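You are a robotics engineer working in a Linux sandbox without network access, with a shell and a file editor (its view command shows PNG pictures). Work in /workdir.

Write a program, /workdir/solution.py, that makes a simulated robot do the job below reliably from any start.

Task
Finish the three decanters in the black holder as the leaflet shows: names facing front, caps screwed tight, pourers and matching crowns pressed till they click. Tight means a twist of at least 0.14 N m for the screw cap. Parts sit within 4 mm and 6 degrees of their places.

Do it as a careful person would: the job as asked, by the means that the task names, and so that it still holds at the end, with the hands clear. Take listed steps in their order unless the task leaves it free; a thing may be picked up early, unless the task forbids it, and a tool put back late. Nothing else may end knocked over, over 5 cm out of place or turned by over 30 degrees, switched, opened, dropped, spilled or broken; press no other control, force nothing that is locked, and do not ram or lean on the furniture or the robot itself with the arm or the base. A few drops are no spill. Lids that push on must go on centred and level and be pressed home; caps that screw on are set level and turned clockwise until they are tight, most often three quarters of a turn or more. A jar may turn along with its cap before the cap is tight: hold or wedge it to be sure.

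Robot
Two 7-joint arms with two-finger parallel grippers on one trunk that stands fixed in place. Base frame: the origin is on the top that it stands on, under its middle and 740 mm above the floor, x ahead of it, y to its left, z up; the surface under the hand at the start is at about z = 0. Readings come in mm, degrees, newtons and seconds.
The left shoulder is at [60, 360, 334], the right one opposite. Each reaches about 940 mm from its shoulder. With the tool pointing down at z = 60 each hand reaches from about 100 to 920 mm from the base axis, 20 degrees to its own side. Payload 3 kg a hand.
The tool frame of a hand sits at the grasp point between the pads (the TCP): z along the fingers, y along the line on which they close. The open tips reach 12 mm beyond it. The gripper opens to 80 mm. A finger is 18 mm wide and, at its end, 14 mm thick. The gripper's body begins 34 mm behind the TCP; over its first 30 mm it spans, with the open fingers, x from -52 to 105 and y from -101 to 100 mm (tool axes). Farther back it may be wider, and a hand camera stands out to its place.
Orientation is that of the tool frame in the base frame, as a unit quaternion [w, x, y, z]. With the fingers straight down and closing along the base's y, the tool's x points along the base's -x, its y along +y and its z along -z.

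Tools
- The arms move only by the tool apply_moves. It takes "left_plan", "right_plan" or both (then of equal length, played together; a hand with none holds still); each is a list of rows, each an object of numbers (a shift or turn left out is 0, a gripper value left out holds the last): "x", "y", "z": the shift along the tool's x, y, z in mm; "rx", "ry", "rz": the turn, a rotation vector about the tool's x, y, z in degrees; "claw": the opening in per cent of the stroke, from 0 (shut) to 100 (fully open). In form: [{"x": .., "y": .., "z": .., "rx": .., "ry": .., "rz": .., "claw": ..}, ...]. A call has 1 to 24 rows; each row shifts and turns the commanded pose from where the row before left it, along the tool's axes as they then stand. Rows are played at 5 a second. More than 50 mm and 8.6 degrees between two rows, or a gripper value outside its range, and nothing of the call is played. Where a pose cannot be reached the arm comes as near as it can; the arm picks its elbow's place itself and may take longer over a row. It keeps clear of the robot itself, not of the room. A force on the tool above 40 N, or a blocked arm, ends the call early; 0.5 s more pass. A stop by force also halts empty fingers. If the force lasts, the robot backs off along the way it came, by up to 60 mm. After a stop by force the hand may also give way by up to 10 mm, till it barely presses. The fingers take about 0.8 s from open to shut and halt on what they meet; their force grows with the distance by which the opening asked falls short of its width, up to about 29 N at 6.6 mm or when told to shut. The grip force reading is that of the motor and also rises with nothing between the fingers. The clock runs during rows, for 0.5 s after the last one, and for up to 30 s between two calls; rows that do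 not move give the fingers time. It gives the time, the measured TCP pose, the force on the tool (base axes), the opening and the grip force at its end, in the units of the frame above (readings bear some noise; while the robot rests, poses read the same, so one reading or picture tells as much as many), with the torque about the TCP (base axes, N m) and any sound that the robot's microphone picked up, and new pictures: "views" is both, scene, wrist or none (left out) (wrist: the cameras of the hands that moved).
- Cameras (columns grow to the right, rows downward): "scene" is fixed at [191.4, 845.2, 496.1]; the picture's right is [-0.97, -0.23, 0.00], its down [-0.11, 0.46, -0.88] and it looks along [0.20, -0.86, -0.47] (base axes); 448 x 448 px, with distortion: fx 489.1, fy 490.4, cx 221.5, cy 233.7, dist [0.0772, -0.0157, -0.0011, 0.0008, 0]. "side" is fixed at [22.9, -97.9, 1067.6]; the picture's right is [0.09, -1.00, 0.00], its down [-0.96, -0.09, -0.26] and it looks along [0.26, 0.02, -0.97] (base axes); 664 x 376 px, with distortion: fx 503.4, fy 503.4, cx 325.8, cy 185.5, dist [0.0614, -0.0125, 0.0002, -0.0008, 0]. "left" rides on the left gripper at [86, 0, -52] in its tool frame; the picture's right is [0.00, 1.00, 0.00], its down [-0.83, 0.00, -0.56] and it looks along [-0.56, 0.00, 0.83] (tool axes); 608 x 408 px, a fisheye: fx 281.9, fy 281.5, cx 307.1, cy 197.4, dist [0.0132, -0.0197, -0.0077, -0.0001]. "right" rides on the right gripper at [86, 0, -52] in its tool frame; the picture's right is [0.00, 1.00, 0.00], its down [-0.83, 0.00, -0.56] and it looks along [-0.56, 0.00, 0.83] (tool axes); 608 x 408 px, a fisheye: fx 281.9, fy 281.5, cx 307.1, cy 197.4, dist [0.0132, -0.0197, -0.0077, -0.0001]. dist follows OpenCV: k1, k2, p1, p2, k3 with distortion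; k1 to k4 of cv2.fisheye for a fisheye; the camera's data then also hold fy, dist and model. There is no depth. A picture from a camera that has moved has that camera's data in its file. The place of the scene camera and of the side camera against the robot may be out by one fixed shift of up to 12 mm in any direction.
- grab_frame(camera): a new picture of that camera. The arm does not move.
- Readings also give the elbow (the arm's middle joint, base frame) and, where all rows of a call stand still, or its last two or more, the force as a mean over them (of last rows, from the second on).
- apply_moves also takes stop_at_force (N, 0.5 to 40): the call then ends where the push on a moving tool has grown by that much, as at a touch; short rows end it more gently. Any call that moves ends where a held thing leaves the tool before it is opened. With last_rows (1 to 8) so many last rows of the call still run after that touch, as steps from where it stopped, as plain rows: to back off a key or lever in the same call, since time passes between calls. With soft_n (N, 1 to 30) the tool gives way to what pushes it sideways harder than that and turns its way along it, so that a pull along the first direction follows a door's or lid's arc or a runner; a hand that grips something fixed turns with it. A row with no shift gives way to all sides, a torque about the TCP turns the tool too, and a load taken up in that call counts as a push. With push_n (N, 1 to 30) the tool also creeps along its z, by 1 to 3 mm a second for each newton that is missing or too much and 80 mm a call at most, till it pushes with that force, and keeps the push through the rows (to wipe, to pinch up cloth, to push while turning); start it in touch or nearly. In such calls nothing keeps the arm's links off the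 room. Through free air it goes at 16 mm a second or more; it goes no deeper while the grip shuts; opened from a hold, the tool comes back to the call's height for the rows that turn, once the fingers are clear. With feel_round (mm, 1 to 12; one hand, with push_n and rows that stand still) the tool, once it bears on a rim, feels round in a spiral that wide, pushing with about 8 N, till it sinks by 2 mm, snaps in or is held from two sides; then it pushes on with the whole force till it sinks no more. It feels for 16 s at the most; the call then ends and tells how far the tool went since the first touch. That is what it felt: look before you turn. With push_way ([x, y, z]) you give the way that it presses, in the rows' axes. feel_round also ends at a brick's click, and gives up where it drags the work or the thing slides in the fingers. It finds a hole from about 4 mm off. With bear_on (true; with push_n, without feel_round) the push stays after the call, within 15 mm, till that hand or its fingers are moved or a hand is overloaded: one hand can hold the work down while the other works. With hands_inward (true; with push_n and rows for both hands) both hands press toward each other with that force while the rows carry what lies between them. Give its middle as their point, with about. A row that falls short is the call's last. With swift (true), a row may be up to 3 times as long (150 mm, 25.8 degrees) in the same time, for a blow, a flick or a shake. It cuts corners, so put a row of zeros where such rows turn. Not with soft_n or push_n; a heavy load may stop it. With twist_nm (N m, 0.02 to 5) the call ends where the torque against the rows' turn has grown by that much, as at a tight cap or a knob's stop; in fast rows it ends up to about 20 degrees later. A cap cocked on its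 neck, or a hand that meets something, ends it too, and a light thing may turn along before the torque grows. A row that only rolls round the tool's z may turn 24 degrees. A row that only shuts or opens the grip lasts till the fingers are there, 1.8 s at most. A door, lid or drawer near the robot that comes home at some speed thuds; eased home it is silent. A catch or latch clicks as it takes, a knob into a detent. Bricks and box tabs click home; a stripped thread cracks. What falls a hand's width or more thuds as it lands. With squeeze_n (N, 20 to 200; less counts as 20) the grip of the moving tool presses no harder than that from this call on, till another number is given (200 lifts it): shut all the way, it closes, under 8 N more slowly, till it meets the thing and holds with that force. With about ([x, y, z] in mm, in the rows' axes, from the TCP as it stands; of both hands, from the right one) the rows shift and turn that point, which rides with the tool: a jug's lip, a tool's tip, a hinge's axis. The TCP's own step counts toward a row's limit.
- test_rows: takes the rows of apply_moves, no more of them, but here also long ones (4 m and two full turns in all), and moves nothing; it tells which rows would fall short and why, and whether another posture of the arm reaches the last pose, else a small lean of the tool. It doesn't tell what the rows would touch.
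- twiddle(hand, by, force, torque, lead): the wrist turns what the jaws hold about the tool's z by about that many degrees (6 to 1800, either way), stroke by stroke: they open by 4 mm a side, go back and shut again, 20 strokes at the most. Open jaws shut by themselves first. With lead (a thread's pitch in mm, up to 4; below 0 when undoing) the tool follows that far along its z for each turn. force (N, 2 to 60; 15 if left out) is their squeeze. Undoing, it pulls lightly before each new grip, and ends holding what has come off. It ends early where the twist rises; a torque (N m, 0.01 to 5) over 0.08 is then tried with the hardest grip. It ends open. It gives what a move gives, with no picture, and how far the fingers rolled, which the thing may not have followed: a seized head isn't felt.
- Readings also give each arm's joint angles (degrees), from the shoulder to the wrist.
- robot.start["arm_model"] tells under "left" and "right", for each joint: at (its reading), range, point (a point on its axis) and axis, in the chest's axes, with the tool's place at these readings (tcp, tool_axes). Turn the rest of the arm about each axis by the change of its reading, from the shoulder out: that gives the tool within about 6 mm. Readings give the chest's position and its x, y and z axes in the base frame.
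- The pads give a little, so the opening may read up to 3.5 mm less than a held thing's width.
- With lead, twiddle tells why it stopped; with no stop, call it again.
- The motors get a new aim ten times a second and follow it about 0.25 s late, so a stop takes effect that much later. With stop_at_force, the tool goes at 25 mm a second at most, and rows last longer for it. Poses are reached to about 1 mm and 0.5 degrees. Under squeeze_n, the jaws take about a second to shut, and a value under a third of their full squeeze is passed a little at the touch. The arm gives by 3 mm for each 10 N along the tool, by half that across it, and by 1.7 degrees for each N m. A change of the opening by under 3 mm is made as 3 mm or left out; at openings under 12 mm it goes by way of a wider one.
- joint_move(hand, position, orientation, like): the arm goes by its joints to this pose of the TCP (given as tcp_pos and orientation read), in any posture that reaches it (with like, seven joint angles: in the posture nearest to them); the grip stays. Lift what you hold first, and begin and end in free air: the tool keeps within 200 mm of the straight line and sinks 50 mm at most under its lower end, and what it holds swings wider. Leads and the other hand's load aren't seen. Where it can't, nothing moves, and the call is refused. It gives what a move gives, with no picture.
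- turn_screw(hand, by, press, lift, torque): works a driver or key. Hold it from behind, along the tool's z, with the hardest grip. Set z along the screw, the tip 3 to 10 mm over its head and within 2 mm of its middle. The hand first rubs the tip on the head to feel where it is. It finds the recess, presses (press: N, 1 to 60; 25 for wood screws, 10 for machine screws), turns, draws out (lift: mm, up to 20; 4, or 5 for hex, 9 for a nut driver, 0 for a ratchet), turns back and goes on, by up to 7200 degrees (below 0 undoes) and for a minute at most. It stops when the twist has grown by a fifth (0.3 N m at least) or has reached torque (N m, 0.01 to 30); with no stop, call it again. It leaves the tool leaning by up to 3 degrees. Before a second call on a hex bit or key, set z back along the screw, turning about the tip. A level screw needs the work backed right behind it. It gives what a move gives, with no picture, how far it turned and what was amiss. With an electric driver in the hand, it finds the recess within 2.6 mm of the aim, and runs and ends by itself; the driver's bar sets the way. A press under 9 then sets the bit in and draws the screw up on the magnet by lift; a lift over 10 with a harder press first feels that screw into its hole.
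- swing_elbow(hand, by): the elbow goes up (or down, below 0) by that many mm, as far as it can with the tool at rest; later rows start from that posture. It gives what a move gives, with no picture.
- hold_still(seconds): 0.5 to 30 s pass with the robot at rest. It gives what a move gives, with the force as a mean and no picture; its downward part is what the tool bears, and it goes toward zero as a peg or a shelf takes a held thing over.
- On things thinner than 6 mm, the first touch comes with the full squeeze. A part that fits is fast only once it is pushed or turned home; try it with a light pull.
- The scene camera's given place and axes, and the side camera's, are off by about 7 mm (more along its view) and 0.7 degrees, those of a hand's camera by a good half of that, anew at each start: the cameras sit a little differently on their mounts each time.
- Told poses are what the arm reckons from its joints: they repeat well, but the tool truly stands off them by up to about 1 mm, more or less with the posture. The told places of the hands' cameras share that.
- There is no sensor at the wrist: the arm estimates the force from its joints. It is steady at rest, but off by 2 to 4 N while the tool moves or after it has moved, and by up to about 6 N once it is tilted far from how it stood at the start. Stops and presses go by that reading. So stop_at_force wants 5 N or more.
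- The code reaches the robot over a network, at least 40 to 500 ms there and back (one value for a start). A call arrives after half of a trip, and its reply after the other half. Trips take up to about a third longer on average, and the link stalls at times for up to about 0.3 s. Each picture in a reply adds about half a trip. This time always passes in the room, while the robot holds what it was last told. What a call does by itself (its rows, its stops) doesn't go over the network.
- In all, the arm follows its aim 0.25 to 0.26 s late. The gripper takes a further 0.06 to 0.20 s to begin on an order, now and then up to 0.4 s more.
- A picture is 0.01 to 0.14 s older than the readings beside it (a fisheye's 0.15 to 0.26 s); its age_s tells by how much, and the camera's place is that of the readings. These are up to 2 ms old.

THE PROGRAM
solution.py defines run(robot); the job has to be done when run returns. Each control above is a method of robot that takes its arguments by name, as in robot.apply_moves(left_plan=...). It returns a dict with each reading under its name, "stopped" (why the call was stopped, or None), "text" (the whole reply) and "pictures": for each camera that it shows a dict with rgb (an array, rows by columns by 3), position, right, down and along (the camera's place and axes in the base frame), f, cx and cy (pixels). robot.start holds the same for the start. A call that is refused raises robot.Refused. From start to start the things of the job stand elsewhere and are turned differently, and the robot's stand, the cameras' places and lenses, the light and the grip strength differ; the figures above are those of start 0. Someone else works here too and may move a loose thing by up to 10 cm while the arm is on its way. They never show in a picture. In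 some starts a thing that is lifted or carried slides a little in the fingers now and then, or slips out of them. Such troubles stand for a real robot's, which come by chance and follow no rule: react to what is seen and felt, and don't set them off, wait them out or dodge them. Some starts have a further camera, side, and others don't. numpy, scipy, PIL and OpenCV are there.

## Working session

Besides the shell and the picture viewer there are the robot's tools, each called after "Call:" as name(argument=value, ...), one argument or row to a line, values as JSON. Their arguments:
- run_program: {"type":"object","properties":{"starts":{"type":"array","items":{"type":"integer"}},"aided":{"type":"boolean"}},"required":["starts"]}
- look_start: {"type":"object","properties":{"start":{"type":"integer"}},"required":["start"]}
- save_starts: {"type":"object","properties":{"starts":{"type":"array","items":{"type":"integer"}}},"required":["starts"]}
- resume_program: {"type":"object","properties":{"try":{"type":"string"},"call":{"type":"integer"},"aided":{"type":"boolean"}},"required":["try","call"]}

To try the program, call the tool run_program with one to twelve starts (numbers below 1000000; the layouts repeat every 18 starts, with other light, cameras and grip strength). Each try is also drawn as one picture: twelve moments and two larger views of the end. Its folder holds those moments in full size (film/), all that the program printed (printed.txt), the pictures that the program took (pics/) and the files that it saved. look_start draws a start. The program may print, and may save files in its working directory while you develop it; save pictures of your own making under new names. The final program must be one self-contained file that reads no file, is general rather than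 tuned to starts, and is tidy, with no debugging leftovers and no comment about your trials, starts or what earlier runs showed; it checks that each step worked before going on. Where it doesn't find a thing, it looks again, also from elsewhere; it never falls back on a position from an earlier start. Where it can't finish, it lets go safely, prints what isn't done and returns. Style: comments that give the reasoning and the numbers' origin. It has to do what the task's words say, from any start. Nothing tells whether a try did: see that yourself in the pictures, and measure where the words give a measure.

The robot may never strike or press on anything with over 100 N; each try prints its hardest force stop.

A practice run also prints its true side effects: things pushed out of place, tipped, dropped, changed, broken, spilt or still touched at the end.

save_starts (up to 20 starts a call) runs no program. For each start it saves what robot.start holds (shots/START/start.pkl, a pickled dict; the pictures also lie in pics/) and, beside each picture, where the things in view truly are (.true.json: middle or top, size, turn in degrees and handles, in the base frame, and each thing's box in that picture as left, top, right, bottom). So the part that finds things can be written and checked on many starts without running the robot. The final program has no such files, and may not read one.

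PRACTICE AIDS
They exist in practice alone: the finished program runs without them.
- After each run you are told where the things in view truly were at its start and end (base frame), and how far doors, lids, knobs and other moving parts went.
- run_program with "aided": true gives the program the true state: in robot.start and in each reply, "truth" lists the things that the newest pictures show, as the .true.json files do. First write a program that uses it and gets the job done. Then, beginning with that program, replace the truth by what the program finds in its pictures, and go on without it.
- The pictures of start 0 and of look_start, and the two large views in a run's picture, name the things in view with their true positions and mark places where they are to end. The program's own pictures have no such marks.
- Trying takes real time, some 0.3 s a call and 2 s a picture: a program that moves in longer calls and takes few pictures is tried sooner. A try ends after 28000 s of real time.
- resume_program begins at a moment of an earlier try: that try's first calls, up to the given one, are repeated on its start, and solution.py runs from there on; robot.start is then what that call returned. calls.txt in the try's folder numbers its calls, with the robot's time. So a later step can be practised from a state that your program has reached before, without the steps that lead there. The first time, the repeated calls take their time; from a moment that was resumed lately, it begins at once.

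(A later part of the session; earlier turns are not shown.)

```bash
cd /workdir; cat src/d_room.py
```

```text
# ---------------------------------------------------------------------- room

COLOURS = ('red', 'blue', 'green')   # the leaflet's order of the decanters, from left to right
NEEDED = ([(kind, colour) for kind in ('decanter', 'crown') for colour in COLOURS]
          + 3 * [('collar', 'gold'), ('pourer', 'pale'), ('cap', 'gold')])
LIKELY = 0.5    # a part scores 0.7 or more in likeness, other patches of colour 0.4 at most
MARGIN = 18     # kept all round the arm on its way
# The holder is screwed to the bench. Seen from it, in x, y and z: the wall behind, the one on
# the right, and the equipment on the next bench to the left.
SURROUNDINGS = [((455, 500), (-900, 900), (0, 1500)), ((-600, 500), (-650, -600), (0, 1500)),
                ((70, 500), (670, 1200), (0, 330))]
SAFE_HEIGHT = 410   # with the TCP this high the hand passes over everything, the leaflet too


class Room:
    """Where everything is, how to get an arm past it, and how to look for what is missing."""

    def __init__(self, robot):
        self.arms = [Arm(robot, side) for side in ('left', 'right')]
        self.table = fixture((-300, 1000), (-1000, 1000), (-50, 0))
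        self.mast = Thing('mast', 'pale', pieces=[box((-60, 88), (-30, 30), (0, 105)), lathe((55, 0), (55, 60)),
                                                  lathe((32, 0), (32, 1100))])
        self.walls = []
        self.unknown = [fixture((220, 800), (-700, 700), (0, 290))]   # not yet looked at
        self.holder = self.rack = self.leaflet = None
        self.loose = []
        self.last_seen = []   # where parts were that have gone since
        self.in_turn = None   # the kind of part that is being put on
        self.stacks = {colour: [] for colour in COLOURS}   # what stands in each pocket

    def things(self, but=None):
        """All that may be in the way of a hand or of a look."""
        mounted = [part for stack in self.stacks.values() for part in stack]
        every = [self.holder, self.rack, self.leaflet, self.mast, *self.walls, *self.loose, *mounted]
        every += [thing for arm in self.arms for thing in (arm.base, arm.held)]
        return [thing for thing in every if thing and thing is not but]

    def pocket(self, colour):
        """The pose of a decanter in its pocket; its x faces, with the name, look to front and back."""
        return self.holder.pose @ frame((0, POCKET_PITCH * (1 - COLOURS.index(colour)), STEPS['decanter'].home))

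    def seat(self, colour, height):
        """An upright pose on the axis of a colour's decanter, or of its empty pocket."""
        stack = self.stacks[colour]
        at = carried(stack[0].pose, 130 * Z) if stack else self.pocket(colour)[:3, 3]
        return frame((at[0], at[1], height), self.pocket(colour)[:3, :3])

    # ---- moving

    def obstacles(self, arm, but=None):
        """The other arm counts as resting, since it is sent there before this one moves."""
        things = [thing for thing in self.things(but) if thing is not arm.held]
        return things + self.unknown + [self.table] + [other.resting for other in self.arms if other is not arm]

    @staticmethod
    def link_gap(arm, joints, things):
        """The balls round the links are generous by about 10 mm."""
        return 10 + clearance(*arm.chain.links(joints), [thing for thing in things if thing is not arm.base])

    @staticmethod
    def legs(arm, start, end, hold):
        """Cut a move into legs short enough for joint_move to go directly; an upright load stays so."""
        count = int(np.ceil((np.abs(end - start) / [45, 45, 45, 45, 45, 45, 95]).max()))
        way = list(np.linspace(start, end, max(count, 1) + 1))
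        upright = hold is not None and all(tilt(arm.chain.forward(joints)[0] @ hold) < 10 for joints in (start, end))
        for k in range(1, count if upright else 0):
            tool = arm.chain.forward(way[k])[0]
            load = tool @ hold
            if tilt(load) > 5:
                tool[:3, :3] = spin(unit(np.cross(load[:3, 2], Z)), tilt(load)) @ tool[:3, :3]
                level = arm.chain.easiest(tool, way[k])
                way[k] = way[k] if level is None else level
        return way

    def route(self, arm, start, goal, load=None, hold=None):
        """A short, low and clear way between two postures, as a list of postures; or None.

        If the direct way is blocked, it leads through poses over its ends and in between. The
        shortest chain of these is checked, and links that fail are struck out one by one.
        """
        things = self.obstacles(arm, load)
        points = [HAND_SKIN, finger_skin(STEPS[load.kind].width if load else 80)]
        if load:
            points += [carried(hold, skin(*np.c_[piece.min(0), piece.max(0)], step=13)) for piece in load.pieces]
        points = np.vstack(points)

        def gap(joints):
            tool = arm.chain.forward(joints)[0]
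            return tool, clearance(carried(tool, points), 0, things, self.link_gap(arm, joints, things))

        def clear(joints):
            tool, room = gap(joints)   # over its two ends a way can't be roomier than they are
            return room >= min(MARGIN, *(0.7 * least - 1 + 0.2 * apart(tool, end) for end, least in ends))

        @lru_cache(maxsize=None)
        def link(i, j):
            way = self.legs(arm, nodes[i], nodes[j], hold)
            if any(map(arm.shuns, way[1:])):
                return None
            checks = np.vstack([np.linspace(a, b, int(np.abs((b - a) / [2, 2, 3, 2, 4, 4, 8]).max()) + 2)[1:]
                                for a, b in zip(way, way[1:])])
            return way[1:] if all(clear(joints) for first in (2, 0, 3, 1) for joints in checks[first::4]) else None

        nodes, ends = [start, goal], [gap(start), gap(goal)]
        if link(0, 1) or arm.shuns(goal):
            return link(0, 1)
        for joints, (tool, _), (far, _) in zip((start, goal), ends, ends[::-1]):
            poses = [raised(tool, up) for up in (35, 70, 110, 150, 200, 270)]
            for share, height in itertools.product((0.25, 0.55), (130, 200, 250, 300, 350, SAFE_HEIGHT)):
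                x, y = tool[:2, 3] + share * (far - tool)[:2, 3]
                poses.append(frame((max(x, 200 + 180 * share), y, height), tool[:3, :3]))
            postures = [arm.chain.easiest(pose, joints) for pose in poses]
            nodes += [posture for posture in postures if posture is not None and clear(posture)]
        heights = np.array([arm.chain.forward(joints)[0][2, 3] for joints in nodes])
        lengths = np.linalg.norm((np.array(nodes)[:, None] - nodes) * [1, 1, 1, 1, 0.5, 0.5, 0.3], axis=2)
        lengths = 10 + lengths * (1 + (heights[:, None] + heights) / 600)
        while True:
            before = dijkstra(lengths, indices=0, return_predecessors=True)[1]
            if before[1] < 0:
                return None
            chain = [1]
            while chain[0] != 0:
                chain.insert(0, before[chain[0]])
            blocked = next((pair for pair in zip(chain, chain[1:]) if not link(*pair)), None)
            if blocked is None:
                return [joints for pair in zip(chain, chain[1:]) for joints in link(*pair)]
            lengths[blocked] = lengths[blocked[::-1]] = np.inf

    def travel(self, arm, goal):
        for mover, posture in [(other, other.rest) for other in self.arms if other is not arm] + [(arm, goal)]:
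            if np.abs(mover.joints - posture).max() < 2:
                continue
            way = self.route(mover, mover.joints, posture, mover.held, mover.hold if mover.held else None)
            if way is None:
                raise Setback(f'the {mover.side} arm has no clear way')
            for joints in way:
                mover.swing(joints)

    # ---- looking

    def look_from(self, pose, arms):
        """A list with the view from a tool pose; it is empty if no arm gets there with ease."""
        options = [(arm, arm.chain.easiest(pose)) for arm in arms if not arm.held]
        options = [(arm.chain.strain(joints)[0], arm, joints) for arm, joints in options if joints is not None]
        for strain, arm, joints in sorted(options, key=lambda option: option[0] + 1.5 * option[1].at_rest):
            things, hand = self.obstacles(arm), carried(pose, np.vstack([HAND_SKIN, finger_skin(80)]))
            room = clearance(hand, 0, things, self.link_gap(arm, joints, things))
            if strain < 4 and room > MARGIN and self.route(arm, arm.joints, joints):
                with suppress(Refusal):
                    self.travel(arm, joints)
                    return [arm.look()]
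        return []

    def look_round(self, spot, headings, height=270, part=None):
        """Views of a place on the table, or of a part there; the camera's axis is 34 degrees off the tool's.

        Where no hand gets, or the part would be hidden, a view from nearby or from higher up will do.
        """
        views = []
        for yaw in headings:
            for up, turn, lean in itertools.product((0, 70), (0, 25, -25), (0, -20)):
                tool = frame(turn=tool_turn(yaw + turn, lean))
                offset, sight = (tool @ self.arms[0].mount)[:3, [3, 2]].T
                eye = np.r_[spot[:2], 0] + sight * (height + up + offset[2]) / sight[2]
                if part and any((other.crossed(eye, part.middle[None], 0) < 1).any() for other in self.things(part)):
                    continue
                view = self.look_from(frame(eye - offset) @ tool, self.arms)
                views += view
                if view:
                    break
        return views

    def find_fixture(self, kind, colour, views, height, inner, outer, yaws):
        """The holder, rack or leaflet, by its colour and footprint; they match by 0.5 or more."""
        for spot in ((300, 0), (300, -300), (500, 0), (300, 300), None):
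            pose, match = find_slab(views, colour, height, inner, outer, yaws)
            if match > 0.35:
                return Thing(kind, colour, pose)
            if spot:
                views += self.look_round(spot, (0, 90, -90), SAFE_HEIGHT)
        raise Setback(f'the {kind} is not to be seen')

    def survey(self):
        """Find everything, and calibrate both hand cameras on the holder."""
        for arm in self.arms:
            arm.glide(raised(arm.aim, max(SAFE_HEIGHT - arm.aim[2, 3], 1)))
        views = []
        for arm in self.arms:   # three views from above cover each arm's half of the table
            for x, y, lean in ((400, 330, -25), (330, 170, -30), (330, 0, 0)):
                views += self.look_from(frame((x, y * arm.outward, SAFE_HEIGHT), tool_turn(0, lean)), [arm])
        self.holder = self.find_fixture('holder', 'black', views, 15, (-42, 42, 184), (-70, 70, 212), range(-90, 90, 3))
        self.leaflet = self.find_fixture('leaflet', 'pale', views, 0, (0, 40, 210), (-40, 40, 250), range(-30, 31, 2))
        self.walls = [fixture(*spans, self.holder.pose) for spans in SURROUNDINGS]
        self.unknown = [fixture((100, 800), (-700, 700), (0, 140))]   # no part is taller

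        # Only the last joint turns between these views, which parts the camera's error from the holder's place.
        for arm in reversed(self.arms):
            for yaw in (30, -60, -150, -240):
                views += self.look_from(frame(self.holder.pose[:3, 3] + [15, 0, 230], tool_turn(yaw * arm.outward)), [arm])
        fit(self.holder, views, (10, 10, 0, 0, 0, 3), reaches=(12, 8, 5, 3, 2, 2), mounts=self.arms)

        self.rack = self.find_fixture('rack', 'wood', views, 14, (-22, 22, 85), (-42, 42, 105), range(-90, 90, 3))
        fit(self.rack, views, (6, 6, 0, 0, 0, 3), self.things(self.rack))
        self.check_places(views)
        self.take_stock(views)
        self.unknown = []
        self.look_for_missing()

    def missing(self):
        missing = list(NEEDED)
        for thing in self.things():
            if (thing.kind, thing.colour) in missing:
                missing.remove((thing.kind, thing.colour))
        return missing

    def lose(self, part):
        self.loose.remove(part)
        self.last_seen.append(part.middle)

    def strike_out(self, views, reach=250):
        """Forget the loose parts that the views show to be gone from their places."""
        for part in list(self.loose):
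            near = [view for view in views if apart(view.tool, part.pose) < reach]
            score = likeness(part, near, self.things(part))
            if score is not None and score < LIKELY:
                dbg(f'struck out {part} {score:.2f}', part)  #DBG
                self.lose(part)

    def lacks(self, part):
        """Whether such a part is missing, and its place not taken by another."""
        return ((part.kind, part.colour) in self.missing()
                and all(np.linalg.norm(part.middle - other.middle) > 0.8 * part.size for other in self.loose))

    def check_places(self, views):
        """Add the pourers in the rack, and missing parts that have dropped onto a seat."""
        parts = [Thing('pourer', 'pale', self.rack.pose @ frame((0, slot * RACK_PITCH, 2))) for slot in (-1, 0, 1)]
        for (kind, colour), pocket in itertools.product(sorted(set(self.missing())), COLOURS):
            if self.in_turn == kind and len(self.stacks[pocket]) == list(STEPS).index(kind):
                parts.append(Thing(kind, colour, self.seat(pocket, STEPS[kind].rest)))
        for part in parts:
            if self.lacks(part) and (likeness(part, views, self.things()) or 0) > 0.6:   # a bare neck gets to 0.5
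                self.loose.append(part)
                dbg(f'in place {part} {likeness(part, views, self.things(part)):.2f}', part)  #DBG

    def search(self, kinds, views, place):
        """Candidates for the missing parts of some kinds, the likeliest first."""
        found = [pair for kind, colour in sorted(set(self.missing())) if kind in kinds
                 for pair in search(kind, colour, views, self.things(), place)]
        dbg(f'search {[(str(part), round(score, 2), part.middle.round().tolist()) for score, part in found]}')  #DBG
        return [part for score, part in sorted(found, key=lambda pair: -pair[0]) if score > LIKELY]

    def take_stock(self, views):
        """Add the parts that stand on the table. The tall ones come first, as they hide others."""
        for kinds in (('decanter',), ('crown',), ('cap', 'collar')):
            known = len(self.loose)
            for part in self.search(kinds, views, settle):
                if self.lacks(part) and clearance(np.r_[part.middle[:2], 5][None], 0, self.things()) > 5:
                    self.loose.append(part)
            for part in self.loose[known:]:
                if part.kind == 'decanter':   # once more, now that it is known which hides which
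                    settle(part, views, self.things(part), (-12, 0, 12))
                    self.read_name(part, views)
                dbg(f'found {part} named {part.named:.1f}', part)  #DBG

    def examine(self, part):
        """Look at a part from close by, to see if it is there and how it stands or lies."""
        self.loose.append(part)
        views = self.look_round(part.middle, (45, 135, 225, 315), 140 + 0.7 * part.size, part)
        others = self.things(part)
        locate(part, views, others)
        if not part.fallen and part.pose[2, 3] < 4:
            part.pose = part.resting(part.middle[:2], spin(Z, heading(part.pose[:3, 1])))
            if part.kind == 'decanter':
                settle(part, views, others, (-6, 0, 6))
                part.named = 0.0
                self.read_name(part, views)
        dbg(f'examined {part} in {len(views)} views: tilt {tilt(part.pose):.0f} az {heading(part.pose[:3, 2]):.0f} like {likeness(part, views, others)}', part)  #DBG
        if likeness(part, views, others) is None:
            self.lose(part)
        self.strike_out(views)

    def read_name(self, decanter, views):
        """Add to what is known of the name's faces, and turn the pose so that they are its x faces."""
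        evidence = decanter.named + name_evidence(decanter, views, self.things(decanter))
        if evidence < 0:
            decanter.pose = decanter.pose @ frame(turn=spin(Z, 90))
        decanter.named = abs(evidence)

    def look_for_missing(self):
        """Look round where parts were last seen, then all over the table, till nothing is missing."""
        spots = self.last_seen[::-1]
        first = spots[0][:2] if spots else np.array([300, 0])
        spots += sorted(itertools.product((170, 420), (0, -220, 220, -440, 440)),
                        key=lambda spot: np.linalg.norm(first - spot))
        for spot in spots:
            if not self.missing():
                break
            views = self.look_round(spot, (0, 120, 240))
            self.strike_out(views, reach=300)
            self.check_places(views)
            for part in self.search(STEPS, views, locate):
                if self.lacks(part):
                    self.examine(part)
        self.last_seen = []
```

```bash
cd /workdir; sed -n 1,260p src/e_job.py
```

```text
# ----------------------------------------------------------------------- job

HOVER = 65      # this far above its grip the hand sees a part whole, with the tips clear of it
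OVER_RIM = 24   # a part is brought this far over its seat's rim before the last look
TOUCH = 6       # the force reading wanders by up to 4 N
TWIST = 0.25    # N m; 0.14 is asked for, the rest covers the error of the reading
THREAD = 3      # the cap's pitch
TRIES = 6
# Where to try a part that lands on the rim: the fits have about 1 mm of play. The first
# figure is along the camera's view, where the part's place in the fingers is least sure.
SHIFTS = [(0, 0), (1.1, 0), (-1.1, 0), (0, 1.1), (0, -1.1), *lathe((2.2, 0), sides=8)[:, :2]]


def crowding(gap, ample):
    """The cost of a gap that is less than ample."""
    return 3 * max(1 - gap / ample, 0) ** 2 + 12 * max(1 - gap / 8, 0) ** 2 if gap > 2 else np.inf


def cheapest(choices):
    """The result of the cheapest choice, or None.

    Each choice is a generator that runs up its cost in stages, the quick ones first. Only the
    cheapest so far is taken further, so the first to get through is the best.
    """
    queue = [(0.0, index, choice) for index, choice in enumerate(choices)]
    while queue and queue[0][0] < np.inf:
        cost, index, choice = queue[0]
        try:
            heapq.heapreplace(queue, (cost + next(choice), index, choice))
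        except StopIteration as through:
            dbg(f'   cheapest {cost:.2f}')  #DBG
            return through.value
    return None


def tip_dip(lean):
    """How far the lowest corner of the finger tips hangs below the TCP."""
    return TIP * np.cos(np.radians(lean)) + 9 * abs(np.sin(np.radians(lean)))


def standing_grip(part, yaw, lean):
    """The tool's pose on a standing part; the tips go equally deep at any lean."""
    return frame(carried(part.pose, (STEPS[part.kind].grip - TIP + tip_dip(lean)) * Z), tool_turn(yaw, lean))


def fallen_grip(part, yaw, lean, up=0):
    """The tool's pose on a fallen part, and the opening that passes it.

    Closing across it, the outer half of the pads takes its waist. Closing along it, they
    take its ends, high enough to meet the rim of its mouth.
    """
    turn, step = tool_turn(yaw, lean), STEPS[part.kind]
    at, opening = carried(part.pose, step.waist * Z) - 4 * turn[:, 2], step.opening - 4
    corners = carried(part.pose, part.corners)
    if abs(turn[:, 1] @ part.pose[:3, 2]) > 0.5:
        at, opening = part.middle + MOUTHS[part.kind][0][0, 0] * Z, np.ptp(corners @ turn[:, 1]) + 16
    at[2] = max(at[2], corners[:, 2].min() + tip_dip(lean) + 2) + up
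    return frame(at, turn), opening


def ways_down(part, hold):
    """The leans with which a held part can be set on the table, as (cost, lean), the best first.

    A part tilted by up to 17 degrees drops onto its foot (the least steady, the decanter, tips
    at 23). If it can't be stood up yet, lying is better than standing on its head.
    """
    ways = []
    for lean in range(-60, 61, 3):
        pose = part.resting((0, 0), tool_turn(0, lean) @ hold[:3, :3])
        tool, slant = pose @ inverse(hold), tilt(pose)
        if carried(tool, HAND_SKIN)[:, 2].min() > 4 and tool[2, 3] > tip_dip(lean):
            cost = (slant / 8) ** 2 if slant < 17 else 15 + ((slant - 90) / 15) ** 2 if 60 < slant < 120 else 30
            ways.append((cost + (lean / 50) ** 2, lean))
    return sorted(ways)


class Job:
    def __init__(self, robot):
        self.room = Room(robot)
        self.setback = None   # the latest, till the hands have recovered from it

    # ---- planning

    def approach(self, arm, kind, hold, colour):
        """The easiest way to hold a part over its seat: (cost, postures, the part's last yaw).

        A decanter can go in two ways round. Round parts go on in any turn, and two postures a
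        quarter turn apart are chosen, for two looks at the decanter.
        """
        room, step = self.room, STEPS[kind]
        yaws = (0, 180) if kind == 'decanter' else range(0, 360, 30)
        seated = {yaw: room.seat(colour, step.home) @ frame(turn=spin(Z, yaw)) @ inverse(hold) for yaw in yaws}
        postures = {yaw: arm.chain.easiest(raised(seated[yaw], step.rim + OVER_RIM - step.home)) for yaw in yaws}
        beside = [part for other in COLOURS if other != colour for part in room.stacks[other]]
        options = []
        for yaw, turn in itertools.product(yaws, (0,) if kind == 'decanter' else (90, -90)):
            first, last = postures[(yaw + turn) % 360], postures[yaw]
            if first is not None and last is not None and np.abs(first - last).max() < 120:
                cost = (arm.chain.strain([first, last]).mean() + ((last[6] - arm.chain.range[6].mean()) / 200) ** 2
                        + crowding(clearance(carried(seated[yaw], HAND_SKIN), 0, beside), 18))
                options.append((cost, [first, last] if turn else [last], yaw))
        return min(options, key=lambda option: option[0], default=(np.inf, None, None))

    def access(self, arm, tool, opening, part):
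        """The costs of bringing a hand down to a part; returns the posture above it."""
        room = self.room
        hand, fingers = carried(tool, HAND_SKIN), finger_skin(opening)
        if not part.fallen:   # the very tips come close to the rack or the seat by design
            fingers = fingers[fingers[:, 2] < TIP - 5]
        near = [thing for thing in room.things(part) if thing is not arm.held]
        yield crowding(clearance(hand, 0, near), 25) if hand[:, 2].min() > 4 else np.inf
        yield crowding(clearance(carried(tool, fingers), 0, near), 10)
        joints = arm.chain.easiest(tool)
        yield np.inf if joints is None else arm.chain.strain(joints)[0]
        above, obstacles = arm.chain.easiest(raised(tool, HOVER), joints), room.obstacles(arm, part)
        yield np.inf if above is None else crowding(min(
            clearance(hand + HOVER * Z, 0, obstacles),
            *(room.link_gap(arm, posture, obstacles) for posture in (joints, above))), 35)
        return above

    def choose_grip(self, part, colour=None):
        """The grip that leaves most room and strains the joints least, here and where the part goes.

        Returns the arm, its posture above the part, the opening and the tool's pose; or None.
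        Without a colour the part is only to be moved.
        """
        room = self.room

        @lru_cache(maxsize=None)
        def seating(arm, yaw, lean):
            return self.approach(arm, part.kind, inverse(standing_grip(part, yaw, lean)) @ part.pose, colour)

        def when_standing(arm, yaw, lean):
            yield (lean / 18) ** 2 + 0.3 * arm.at_rest
            tool, opening = standing_grip(part, yaw, lean), STEPS[part.kind].opening
            above = yield from self.access(arm, tool, opening, part)
            if colour:
                cost, postures, _ = seating(arm, yaw if part.kind == 'decanter' else 0, lean)
                yield cost
                yield 0 if room.route(arm, above, postures[0], part, inverse(tool) @ part.pose) else np.inf
            yield 0 if room.route(arm, arm.joints, above) else np.inf
            return arm, above, opening, tool

        def when_fallen(arm, yaw, lean, up):
            yield (up / 4) ** 2 + (lean / 50) ** 2
            tool, opening = fallen_grip(part, yaw, lean, up)
            yield min(ways_down(part, inverse(tool) @ part.pose), default=(np.inf,))[0]
            above = yield from self.access(arm, tool, opening, part)
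            yield 0 if room.route(arm, arm.joints, above) else np.inf
            return arm, above, opening, tool

        if not part.fallen:
            choices = itertools.product(room.arms, range(0, 360, 5), range(-40, 41, 5))
            return cheapest(itertools.starmap(when_standing, choices))
        turns = 15 if tilt(part.pose) > 165 else 180 if part.kind == 'decanter' else 90
        yaws = heading(part.pose[:3, 2]) + np.arange(0, 360, turns)
        return cheapest(itertools.starmap(when_fallen, itertools.product(room.arms, yaws, range(-60, 61, 4), (0, 4))))

    def choose_spot(self, arm):
        """Where to set the held part down: the tool's pose there and the posture above it; or None.

        A part that will still lie needs room for the grip that stands it up.
        """
        room, part, hold = self.room, arm.held, arm.hold

        @lru_cache(maxsize=None)
        def spot_cost(spot):
            gap = clearance(np.array([[*spot, 10], [*spot, 60]]), part.size, room.things(part), 90)
            return 2 * crowding(gap, 90) + np.linalg.norm(part.middle[:2] - spot) / 250

        def stages(way, spot, yaw):
            yield way[0] + spot_cost(spot)
            placed = Thing(part.kind, pose=part.resting(spot, tool_turn(yaw, way[1]) @ hold[:3, :3]))
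            tool = placed.pose @ inverse(hold)
            yield crowding(clearance(carried(placed.pose, placed.corners), 0, room.things(part)), 30)
            above = yield from self.access(arm, tool, arm.opening, placed)
            if tilt(placed.pose) > 60:
                yield from self.access(arm, *fallen_grip(placed, heading(placed.pose[:3, 2]), -44), placed)
            yield 0 if room.route(arm, arm.joints, above, part, hold) else np.inf
            return tool, above

        # Far enough from the robot to be seen all round, and 150 mm from the bench's ends.
        spots = list(itertools.product(range(200, 540, 45), room.holder.pose[1, 3] + np.arange(-450, 451, 45)))
        return cheapest(itertools.starmap(stages, itertools.product(ways_down(part, hold)[:3], spots, range(0, 360, 30))))

    # ---- picking up

    @staticmethod
    def come_down(arm, goal, point, heights):
        """Stop at some heights over a goal, each time taking out what the stops so far were off by.

        Friction leaves the joints up to 2 mm short, by an amount that stays about the same while
        they keep their direction. `point` (tool axes) is the one that has to be right.
        """
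        lag = None
        for height in heights:
            if not arm.glide(frame(height * Z - (0 if lag is None else lag)) @ goal, step=20, stop_at_force=TOUCH + 3):
                return False
            off = carried(arm.pose, point) - carried(arm.aim, point)
            lag = off if lag is None else 0.7 * off + 0.3 * lag
        dbg(f'came down: off {(carried(arm.pose, point) - carried(goal, point) - height * Z).round(2)}')  #DBG
        return True

    def next_part(self, kind, colour):
        """A loose part for this step: of like parts one that blocks a seat, or a standing one, the least tried."""
        if self.room.last_seen:
            self.room.look_for_missing()
        for _ in range(2):
            parts = [part for part in self.room.loose if part.kind == kind and part.colour not in set(COLOURS) - {colour}]
            if parts:
                return min(parts, key=lambda part: (part.pose[2, 3] < 100, part.fallen, part.tried, -part.pose[1, 3]))
            self.room.look_for_missing()
        raise Setback(f'no {kind} is to be seen')

    def pick(self, part, arm, above, opening, tool):
        """Take a part and lift it; returns the arm that holds it."""
        room, step = self.room, STEPS[part.kind]
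        part.tried += 1
        dbg(f'pick {part} {arm.side} yaw {heading(-tool[:3, 0]):.0f} lean {np.degrees(np.arcsin(-tool[2, 0])):.0f} tilt {tilt(part.pose):.0f} opening {opening:.0f}', part)  #DBG
        room.travel(arm, above)
        arm.jaws(opening)

        # Someone may have moved it, or a neighbour, while the arm was on its way.
        view, planned = arm.look(), part.middle
        room.strike_out([view])
        if room.last_seen:
            raise Setback(f'something has been moved near the {part}')
        if part.kind == 'pourer' or part.fallen:
            fit(part, [view], (1.5, 1.5, 0, 0, 0, 0), room.things(part), (4, 3, 2), frame(planned))
        else:
            settle(part, [view], room.things(part), (-6, 0, 6))
        dbg(f'refit by {(part.middle - planned).round(1)} like {likeness(part, [view], room.things(part))}', part)  #DBG

        if not self.come_down(arm, frame(part.middle - planned) @ tool, np.zeros(3), (30, 12, 0)):
            room.lose(part)
            raise Setback(f'the hand met something on its way to the {part}')
        arm.jaws(0)
        if arm.width < 6 or not part.fallen and abs(arm.width - step.width) > 2.5:
            room.lose(part)
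            raise Setback(f'the fingers closed on {arm.width} mm, which is not the {part}')
        room.loose.remove(part)
        arm.held, arm.hold = part, inverse(arm.pose) @ part.pose
        if abs(arm.hold[1, 2]) < 0.5:   # the fingers have centred it
            arm.hold[1, 3] -= carried(arm.hold, step.waist * Z)[1]
        if not arm.glide(raised(arm.aim, 22), step=8) or not arm.glide(raised(arm.aim, 25), step=25):
            raise Setback(f'the {part} did not come up')
        return arm

    def put_down(self, arm):
        """Set the held part on a free spot of the table, on its foot if the hand can turn it so far."""
        room, part = self.room, arm.held
        below = raised(arm.pose, -carried(part.pose, part.corners)[:, 2].min())   # the last resort
        tool, above = self.choose_spot(arm) or (below, arm.joints)
        dbg(f'put down {part} at {tool[:3, 3].round()} yaw {heading(-tool[:3, 0]):.0f} lean {np.degrees(np.arcsin(-tool[2, 0])):.0f} tilt {tilt(tool @ arm.hold):.0f}')  #DBG
        room.travel(arm, above)
        tips = carried(tool, finger_skin(arm.width))[:, 2].min()   # they are not to touch the table
        if arm.glide(raised(tool, 12), step=15, stop_at_force=TOUCH + 3):
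            arm.glide(raised(tool, max(-3, 1 - tips)), step=2, stop_at_force=TOUCH)
        dbg(f'touched {arm.pose[2, 3] - tool[2, 3]:.1f}', part)  #DBG
        arm.glide(raised(arm.pose, 1))
```

```bash
cd /workdir; sed -n 260,480p src/e_job.py; cat src/z_debug.py; cat src/zz_test.py; cat build.py; cat dev/zz_test_drop.py
```

```text
        arm.glide(raised(arm.pose, 1))
        arm.held = None
        arm.jaws(arm.opening + 8)
        arm.glide(raised(arm.pose, HOVER), step=15)
        room.examine(part)

    def fetch(self, kind, colour):
        """Pick up a part for a step. One that has fallen is first stood up, one that is hemmed in is freed."""
        room = self.room
        for _ in range(TRIES):
            part = self.next_part(kind, colour)
            if kind == 'decanter' and part.named < 1 and not part.fallen:
                room.read_name(part, room.look_round(part.middle, (0, 90, 180, 270), part=part))
            grip = self.choose_grip(part, colour)
            if grip and not part.fallen:
                return self.pick(part, *grip)
            near = [other for other in room.loose if other is not part and apart(other.pose, part.pose) < 150]
            near.sort(key=lambda other: apart(other.pose, part.pose))
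            while not grip:
                if not near:
                    raise Setback(f'no hand gets at the {kind}')
                part = near.pop(0)
                grip = self.choose_grip(part)
            self.put_down(self.pick(part, *grip))
        raise Setback(f'the {kind} does not stand up')

    # ---- putting on

    def measure_hold(self, arm, view):
        """See how the part sits in the fingers; it can slide and swing only between their faces."""
        part, others = arm.held, self.room.things(arm.held)
        held, square = part.pose, part.kind == 'decanter'
        across = unit(np.cross(arm.pose[:3, 1], held[:3, 2]))
        pivot = frame(arm.pose[:3, 3], np.c_[across, np.cross(held[:3, 2], across), held[:3, 2]])
        agreeing = fit(part, [view], (1.5, 1, 0.4, 0.2, 0.3, 3 * square), others, (6, 3, 2), pivot)
        best = (1.15 * agreeing, part.pose)   # a slide has to fit clearly better
        dbg(f'   tight {agreeing}/{len(part.miss)} {(inverse(pivot) @ part.pose @ inverse(held) @ pivot)[:3, 3].round(1)}')  #DBG
        # A pourer's edges are too faint to tell a slide from the background: if it misses, it is taken anew.
        slides = itertools.product((-5, 0, 5), (-9, -4.5, 0, 4.5), (-10, 0, 10)) if part.kind != 'pourer' else ()
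        for x, z, swing in slides:
            part.pose = pivot @ nudge(np.array([x, 0, z, 0, swing, 0])) @ inverse(pivot) @ held
            agreeing = fit(part, [view], (4, 1, 4, 0.3, 6, 3 * square), others, (9, 4, 2), pivot)
            best = max(best, (agreeing, part.pose), key=lambda pair: pair[0])
        part.pose = best[1]
        arm.hold = inverse(arm.pose) @ part.pose
        change = inverse(pivot) @ part.pose @ inverse(held) @ pivot
        dbg(f'hold n {best[0]:.0f} change {change[:3, 3].round(1)} {turn_vector(change[:3, :3]).round(1)} like {likeness(part, [view], others)}', part)  #DBG
        return np.linalg.norm(change[:3, 3]) > 4 or tilt(change) > 3

    def lower(self, arm, height, force=TOUCH, step=5):
        """Lower the held part's foot towards a height. True if it got there without a touch."""
        return arm.glide(raised(arm.aim, height - (arm.aim @ arm.hold)[2, 3]), step=step, stop_at_force=force)

    def line_up(self, arm, colour):
        """Bring the held part over its seat and measure both; returns the tool's pose at the rim."""
        room, part = self.room, arm.held
        for _ in range(3):
            _, postures, yaw = self.approach(arm, part.kind, arm.hold, colour)
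            if postures is None:
                raise Setback(f'the {arm.side} arm does not reach the {colour} pocket')
            views = []
            for joints in postures:
                room.travel(arm, joints)
                views.append(arm.look())
            if not self.measure_hold(arm, views[-1]):
                break
        room.strike_out(views)
        if part.kind != 'decanter':
            # Each view tells best what lies across it; with both, the arm's own error drops out.
            decanter = room.stacks[colour][0]
            before = decanter.pose  #DBG
            fit(decanter, views, (1.5, 1.5, 0, 0, 0, 2), room.things(decanter))
            dbg(f'seat moved {(decanter.pose - before)[:2, 3].round(2)}', decanter)  #DBG
        return room.seat(colour, STEPS[part.kind].rim) @ frame(turn=spin(Z, yaw)) @ inverse(arm.hold)

    def set_on(self, arm, colour):
        """Lower the held part past the rim of its seat till it rests.

        If it lands on the rim it is lifted and tried a little to one side: sliding it across
        would drag the decanter, which stands only 20 mm deep in its pocket.
        """
        part, step = arm.held, STEPS[arm.held.kind]
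        goal = self.line_up(arm, colour)
        ahead = unit(np.cross(goal[:3, 1], Z))
        for along, across in SHIFTS:
            arm.heard = ''
            shift = along * ahead + across * np.cross(Z, ahead)
            if (self.come_down(arm, frame(shift) @ goal, arm.hold[:3, 3], (12, 7, 3))
                    and self.lower(arm, step.rim - 5, step=1.5)):
                self.lower(arm, step.rest - 4, step=4)
            height = part.pose[2, 3]
            dbg(f'touched at {height:.1f} rest {step.rest} shift {along:.1f},{across:.1f} off {((part.pose - goal @ arm.hold)[:3, 3] @ np.c_[ahead, np.cross(Z, ahead)]).round(1)} heard {arm.heard.strip()}', part)  #DBG
            if height < step.rest + 3:
                return
            arm.glide(raised(arm.aim, step.rim + 18 - height), step=8)
        raise Setback(f'the {part} does not go on')

    def press_home(self, arm):
        """Press till the part clicks. The arm gives 3 mm for 10 N, so it aims that much deeper."""
        for force in (22, 28, 34):
            if 'snap' in arm.heard or 'click' in arm.heard:
                return
            self.lower(arm, arm.held.pose[2, 3] - 4 - 0.3 * force, force, step=2)
            arm.glide(arm.pose)
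        if 'snap' not in arm.heard and 'click' not in arm.heard:
            raise Setback(f'the {arm.held} did not click')

    def screw_tight(self, arm, cap):
        """Turn the cap that rests on the thread; the square pocket keeps the decanter from turning."""
        upright = frame(cap.pose[:3, 3] + (STEPS['cap'].rest - STEPS['cap'].home + STEPS['cap'].grip) * Z,
                        tool_turn(heading(-arm.pose[:3, 0])))
        if tilt(upright @ inverse(arm.pose)) > 2 or np.linalg.norm((upright - arm.pose)[:3, 3]) > 1.5:
            arm.glide(upright)
        top = arm.pose[2, 3]
        for _ in range(3):
            arm.call('twiddle', hand=arm.side, by=1080, force=15, torque=TWIST, lead=THREAD)
            arm.aim = arm.pose
            if 'torque asked' in (arm.stopped or ''):
                break
        dbg(f'screwed, sunk {top - arm.pose[2, 3]:.1f}')  #DBG
        if 'torque asked' not in (arm.stopped or '') or top - arm.pose[2, 3] < THREAD:
            # It is cocked or has not caught. Undone, it stays in the fingers and can be taken anew.
            arm.call('twiddle', hand=arm.side, by=-1440, force=15, torque=2 * TWIST, lead=-THREAD)
            arm.aim = arm.pose
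            arm.jaws(0)
            arm.held, arm.hold = cap, inverse(standing_grip(cap, 0, 0)) @ cap.pose
            raise Setback('the cap did not come tight')

    def inspect(self, arm, stack):
        """Step back and see that the last part sits where it should, and a decanter's name faces front."""
        room, part = self.room, stack[-1]
        arm.glide(raised(arm.pose, HOVER + 10), step=20)
        views, others = [arm.look()], room.things(part)
        if part.kind == 'decanter':
            views += room.look_round(part.middle, (180,)) or room.look_round(part.middle, (0,))
            fit(part, views, (1, 1, 0, 0, 0, 2), others)
            dbg(f'name {name_evidence(part, views, others):.2f}')  #DBG
        room.strike_out(views)
        score = likeness(part, views, others)
        dbg(f'mounted {part} like {score}', part)  #DBG
        if score is not None and score < 0.3:   # in its place a part scores over 0.8
            room.last_seen.append(stack.pop().middle)
            raise Setback(f'the {part} is not on its seat')
        if part.kind == 'decanter' and name_evidence(part, views, others) < -0.3:
            part.named = 0.0
            room.read_name(part, views)
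            room.loose.append(stack.pop())
            raise Setback(f'the name on the {part} faces sideways')

    def mount(self, kind, colour):
        """One step of the leaflet, for one decanter."""
        room, step = self.room, STEPS[kind]
        room.in_turn = kind
        arm = self.fetch(kind, colour)
        part = arm.held
        self.set_on(arm, colour)
        if kind in ('pourer', 'crown'):
            self.press_home(arm)
        arm.held = None
        arm.jaws(step.opening)
        part.pose = room.seat(colour, step.home)
        if kind == 'cap':
            self.screw_tight(arm, part)
        room.stacks[colour].append(part)
        self.inspect(arm, room.stacks[colour])

    def recover(self):
        """Open empty fingers and get the hands up; set down what they hold, to take it anew."""
        for arm in self.room.arms:
            if not arm.held and arm.width < arm.opening - 5:
                arm.jaws(arm.opening)
            if arm.pose[2, 3] < 230:
                arm.glide(raised(arm.pose, 40), step=10)
            if arm.held:
                self.put_down(arm)

    def attempt(self, task, *arguments):
        """Try a task, after recovering from the setback before; True if it worked."""
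        try:
            if self.setback:
                self.recover()
            self.setback = None
            task(*arguments)
        except Setback as setback:
            self.setback = setback
            if isinstance(setback, Slipped):
                self.room.last_seen.append(setback.part.middle)
            print(setback)
            dbg(f'SETBACK {setback}', getattr(setback, 'part', None))  #DBG
        return not self.setback

    def withdraw(self):
        for arm in self.room.arms:
            self.room.travel(arm, arm.rest)

    def undone(self):
        return [(kind, colour) for index, kind in enumerate(STEPS) for colour in reversed(COLOURS)
                if len(self.room.stacks[colour]) <= index]

    def finish(self):
        """Work through the leaflet, as far as it goes.

        The leaflet leaves the order of the decanters free, so one that gives trouble waits
        for the others, whose parts are then out of the way.
        """
        failures = Counter()
        if any(self.attempt(self.room.survey) for _ in range(TRIES)):
            while steps := self.undone():
                step = min((step for step in steps if step[0] == steps[0][0]), key=failures.__getitem__)
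                if failures[step] == TRIES:
                    break
                failures[step] += not self.attempt(self.mount, *step)
        any(self.attempt(self.withdraw) for _ in range(TRIES))


def run(robot):
    job = Job(robot)
    job.finish()
    undone = ', '.join(f'{kind} ({colour})' for kind, colour in job.undone())
    print(f'not done: {undone}' if undone else 'done')


import pickle, time as _time
_T = dict(n=0, t0=_time.time(), truth=None, f=None, calls=0)
_NM = {'decanter': '%s decanter', 'crown': '%s crown', 'cap': 'screw cap', 'collar': 'neck collar', 'pourer': 'pourer'}
def _w(s):
    if _T['f'] is None: _T['f'] = open('log.txt', 'w')
    _T['f'].write(s + '\n'); _T['f'].flush()
def dbg(msg, part=None):
    if part is not None:
        msg += f' | at {part.middle.round(1).tolist()}'
        if part.kind == 'decanter': msg += f' yaw {turn_vector(part.pose[:3, :3])[2]:.1f}'
        T = _T['truth']
        if T:
            T = T.get('things', T) if isinstance(T, dict) else T
            c = [t for t in T if t['name'] == _NM[part.kind].replace('%s', part.colour)]
            if c:
                t = min(c, key=lambda t: np.linalg.norm(np.array(t['centre']) - part.middle))
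                msg += f' true {t["centre"]} yaw {t["yaw"]} tilt {t["tilt"]}'
    _w(msg)
def trace_call(arm, control, arguments, reply):
    _T['calls'] += 1
    if reply.get('truth'): _T['truth'] = reply['truth']
    plan = arguments.get(arm.side + '_plan')
    d = ''
    if plan: d = f'{len(plan)}x' + str({k: round(v, 1) for k, v in plan[0].items() if abs(v) > .05 or k == 'claw'}).replace("'", '').replace(' ', '')
    opt = {k: v for k, v in arguments.items() if not k.endswith('_plan') and k not in ('hand', 'position', 'orientation', 'like', 'seconds')}
    ex = {k[:34]: str(v)[:160] for k, v in reply.items() if not k.startswith(('left_', 'right_', 'chest', 'stop', 'head')) and 'joints allow' not in k and k not in ('text', 'pictures', 'truth', 'time')}
    if 'like' in arguments and np.abs(arm.joints - arguments['like']).max() > 4: ex['LIKE'] = np.round(arguments['like']).tolist()
    if control != 'hold_still':
        _w(f'   . #{_T["calls"]} {reply["time"]:.0f} {arm.side[0]} {control[:5]} {d} {opt or ""} at {arm.pose[:3, 3].round(1).tolist()} j {arm.joints.round().astype(int).tolist()} F {arm.force.tolist()} T {reply[arm.side + "_torque"]} w {arm.width} {(reply.get("stopped") or "")[:160]} {ex or ""}')
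def trace_view(arm, reply):
    _T['n'] += 1; _T['calls'] += 1; _T['truth'] = reply.get('truth')
    pickle.dump(dict(pic=reply['pictures'][arm.side], side=arm.side, pose=arm.pose, width=arm.width, joints=arm.joints, mount=arm.mount, truth=reply.get('truth'),
                     held=arm.held and (arm.held.kind, arm.held.colour), hold=arm.hold,
                     things=[(t.kind, t.colour, t.pose) for t in _T['room'].things() if t.kind in SHAPES]), open(f'v{_T["n"]:03d}.pkl', 'wb'))
    _w(f'   . view {_T["n"]} real {_time.time() - _T["t0"]:.0f} s')
_init = Room.__init__
def _init2(self, robot):
    _init(self, robot); _T['room'] = self
Room.__init__ = _init2


def run(robot):
    job = Job(robot); room = job.room
    for arm in room.arms: arm.glide(raised(arm.aim, max(SAFE_HEIGHT - arm.aim[2, 3], 1)))
    room.unknown = [fixture((100, 800), (-700, 700), (0, 200))]
    out = []; rng = np.random.default_rng(0)
    for arm, spots in ((room.arms[1], ((54, 151), (130, 230), (130, 60), (170, -250))), (room.arms[0], ((54, -151), (130, -230), (130, -60), (170, 250)))):
        for spot in spots:
            for yaw0 in (0, 90, 180, 270):
                j = arm.chain.easiest(frame((spot[0] + 60, spot[1] * 0.9, 430), tool_turn(yaw0)))
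                if j is None or arm.chain.strain(j)[0] > 5: continue
                try: room.travel(arm, j)
                except Setback as e: print(spot, yaw0, e); continue
                for _ in range(14):
                    yaw, lean = yaw0 + rng.uniform(-45, 45), rng.uniform(-30, 30)
                    tool = frame((*(spot + rng.uniform(-25, 25, 2)), rng.choice([15, 15, 124])), tool_turn(yaw, lean))
                    rows, at = [], arm.aim
                    for goal in (raised(tool, 420 - tool[2, 3]), tool):
                        d = inverse(at) @ goal; at = goal
                        rows.append(dict(zip(('x', 'y', 'z', 'rx', 'ry', 'rz'), np.r_[d[:3, 3], turn_vector(d[:3, :3])].tolist())))
                    r = robot.test_rows(**{f'{arm.side}_plan': rows})
                    out.append(dict(side=arm.side, tool=tool, yaw=yaw, lean=lean, near=arm.joints, text=r['text'], keys=[k for k in r]))
    pickle.dump(out, open('tests.pkl', 'wb'))
import glob,sys
final='final' in sys.argv
out=''
for f in sorted(glob.glob('/workdir/src/*.py')):
    if final and '/z' in f: continue
    out+=''.join(l for l in open(f) if not (final and l.rstrip().endswith('#DBG')))
compile(out,'solution.py','exec')
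open('/workdir/solution.py','w').write(out.rstrip('\n')+'\n'); print(len(out.splitlines()),'lines')


def run(robot):
    job = Job(robot); room = job.room
    room.survey()
    rng = np.random.default_rng(int(abs(room.loose[5].pose[0, 3]) * 10))
    real_next = job.next_part
    def next_part(kind, colour):
        real_next(kind, colour)
        parts = [p for p in room.loose if p.kind == kind and p.colour not in set(COLOURS) - {colour}]
        return min(parts, key=lambda p: (p in before, -p.pose[1, 3]))
    job.next_part = next_part
    job.attempt(job.withdraw)
    before = list(room.loose)
    for kind, colour in [('pourer', 'red'), ('cap', 'red'), ('crown', 'red'), ('decanter', 'blue'), ('pourer', 'red'), ('crown', 'green'), ('cap', 'red')]:
        before = list(room.loose)
        room.stacks['red'] = []
        arm = None
        for _ in range(3):
            if job.attempt(job.fetch, kind, colour): break
        else: continue
        arm = next(a for a in room.arms if a.held); part = arm.held
        arm.glide(raised(arm.aim, 30 if kind == 'decanter' else rng.uniform(10, 60)))
        if kind == 'pourer': arm.glide(frame((50, 0, 0)) @ arm.aim)
        a = rng.uniform(-25, 25) if kind != 'decanter' else -32
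        arm.glide(arm.aim @ frame(turn=spin(Y, a)))
        at = part.middle; arm.held = None
        before = list(room.loose)
        arm.jaws(STEPS[kind].opening)
        arm.glide(raised(arm.aim, 40))
        dbg(f'DROP {part} from {at.round()}')
        room.last_seen.append(at)
        for _ in range(4):
            if job.attempt(job.fetch, kind, colour): break
        else:
            dbg('FAILED'); continue
        arm = next(a for a in room.arms if a.held)
        dbg('RECOVERED', arm.held)
        job.attempt(job.put_down, arm)
    job.attempt(job.withdraw)
```

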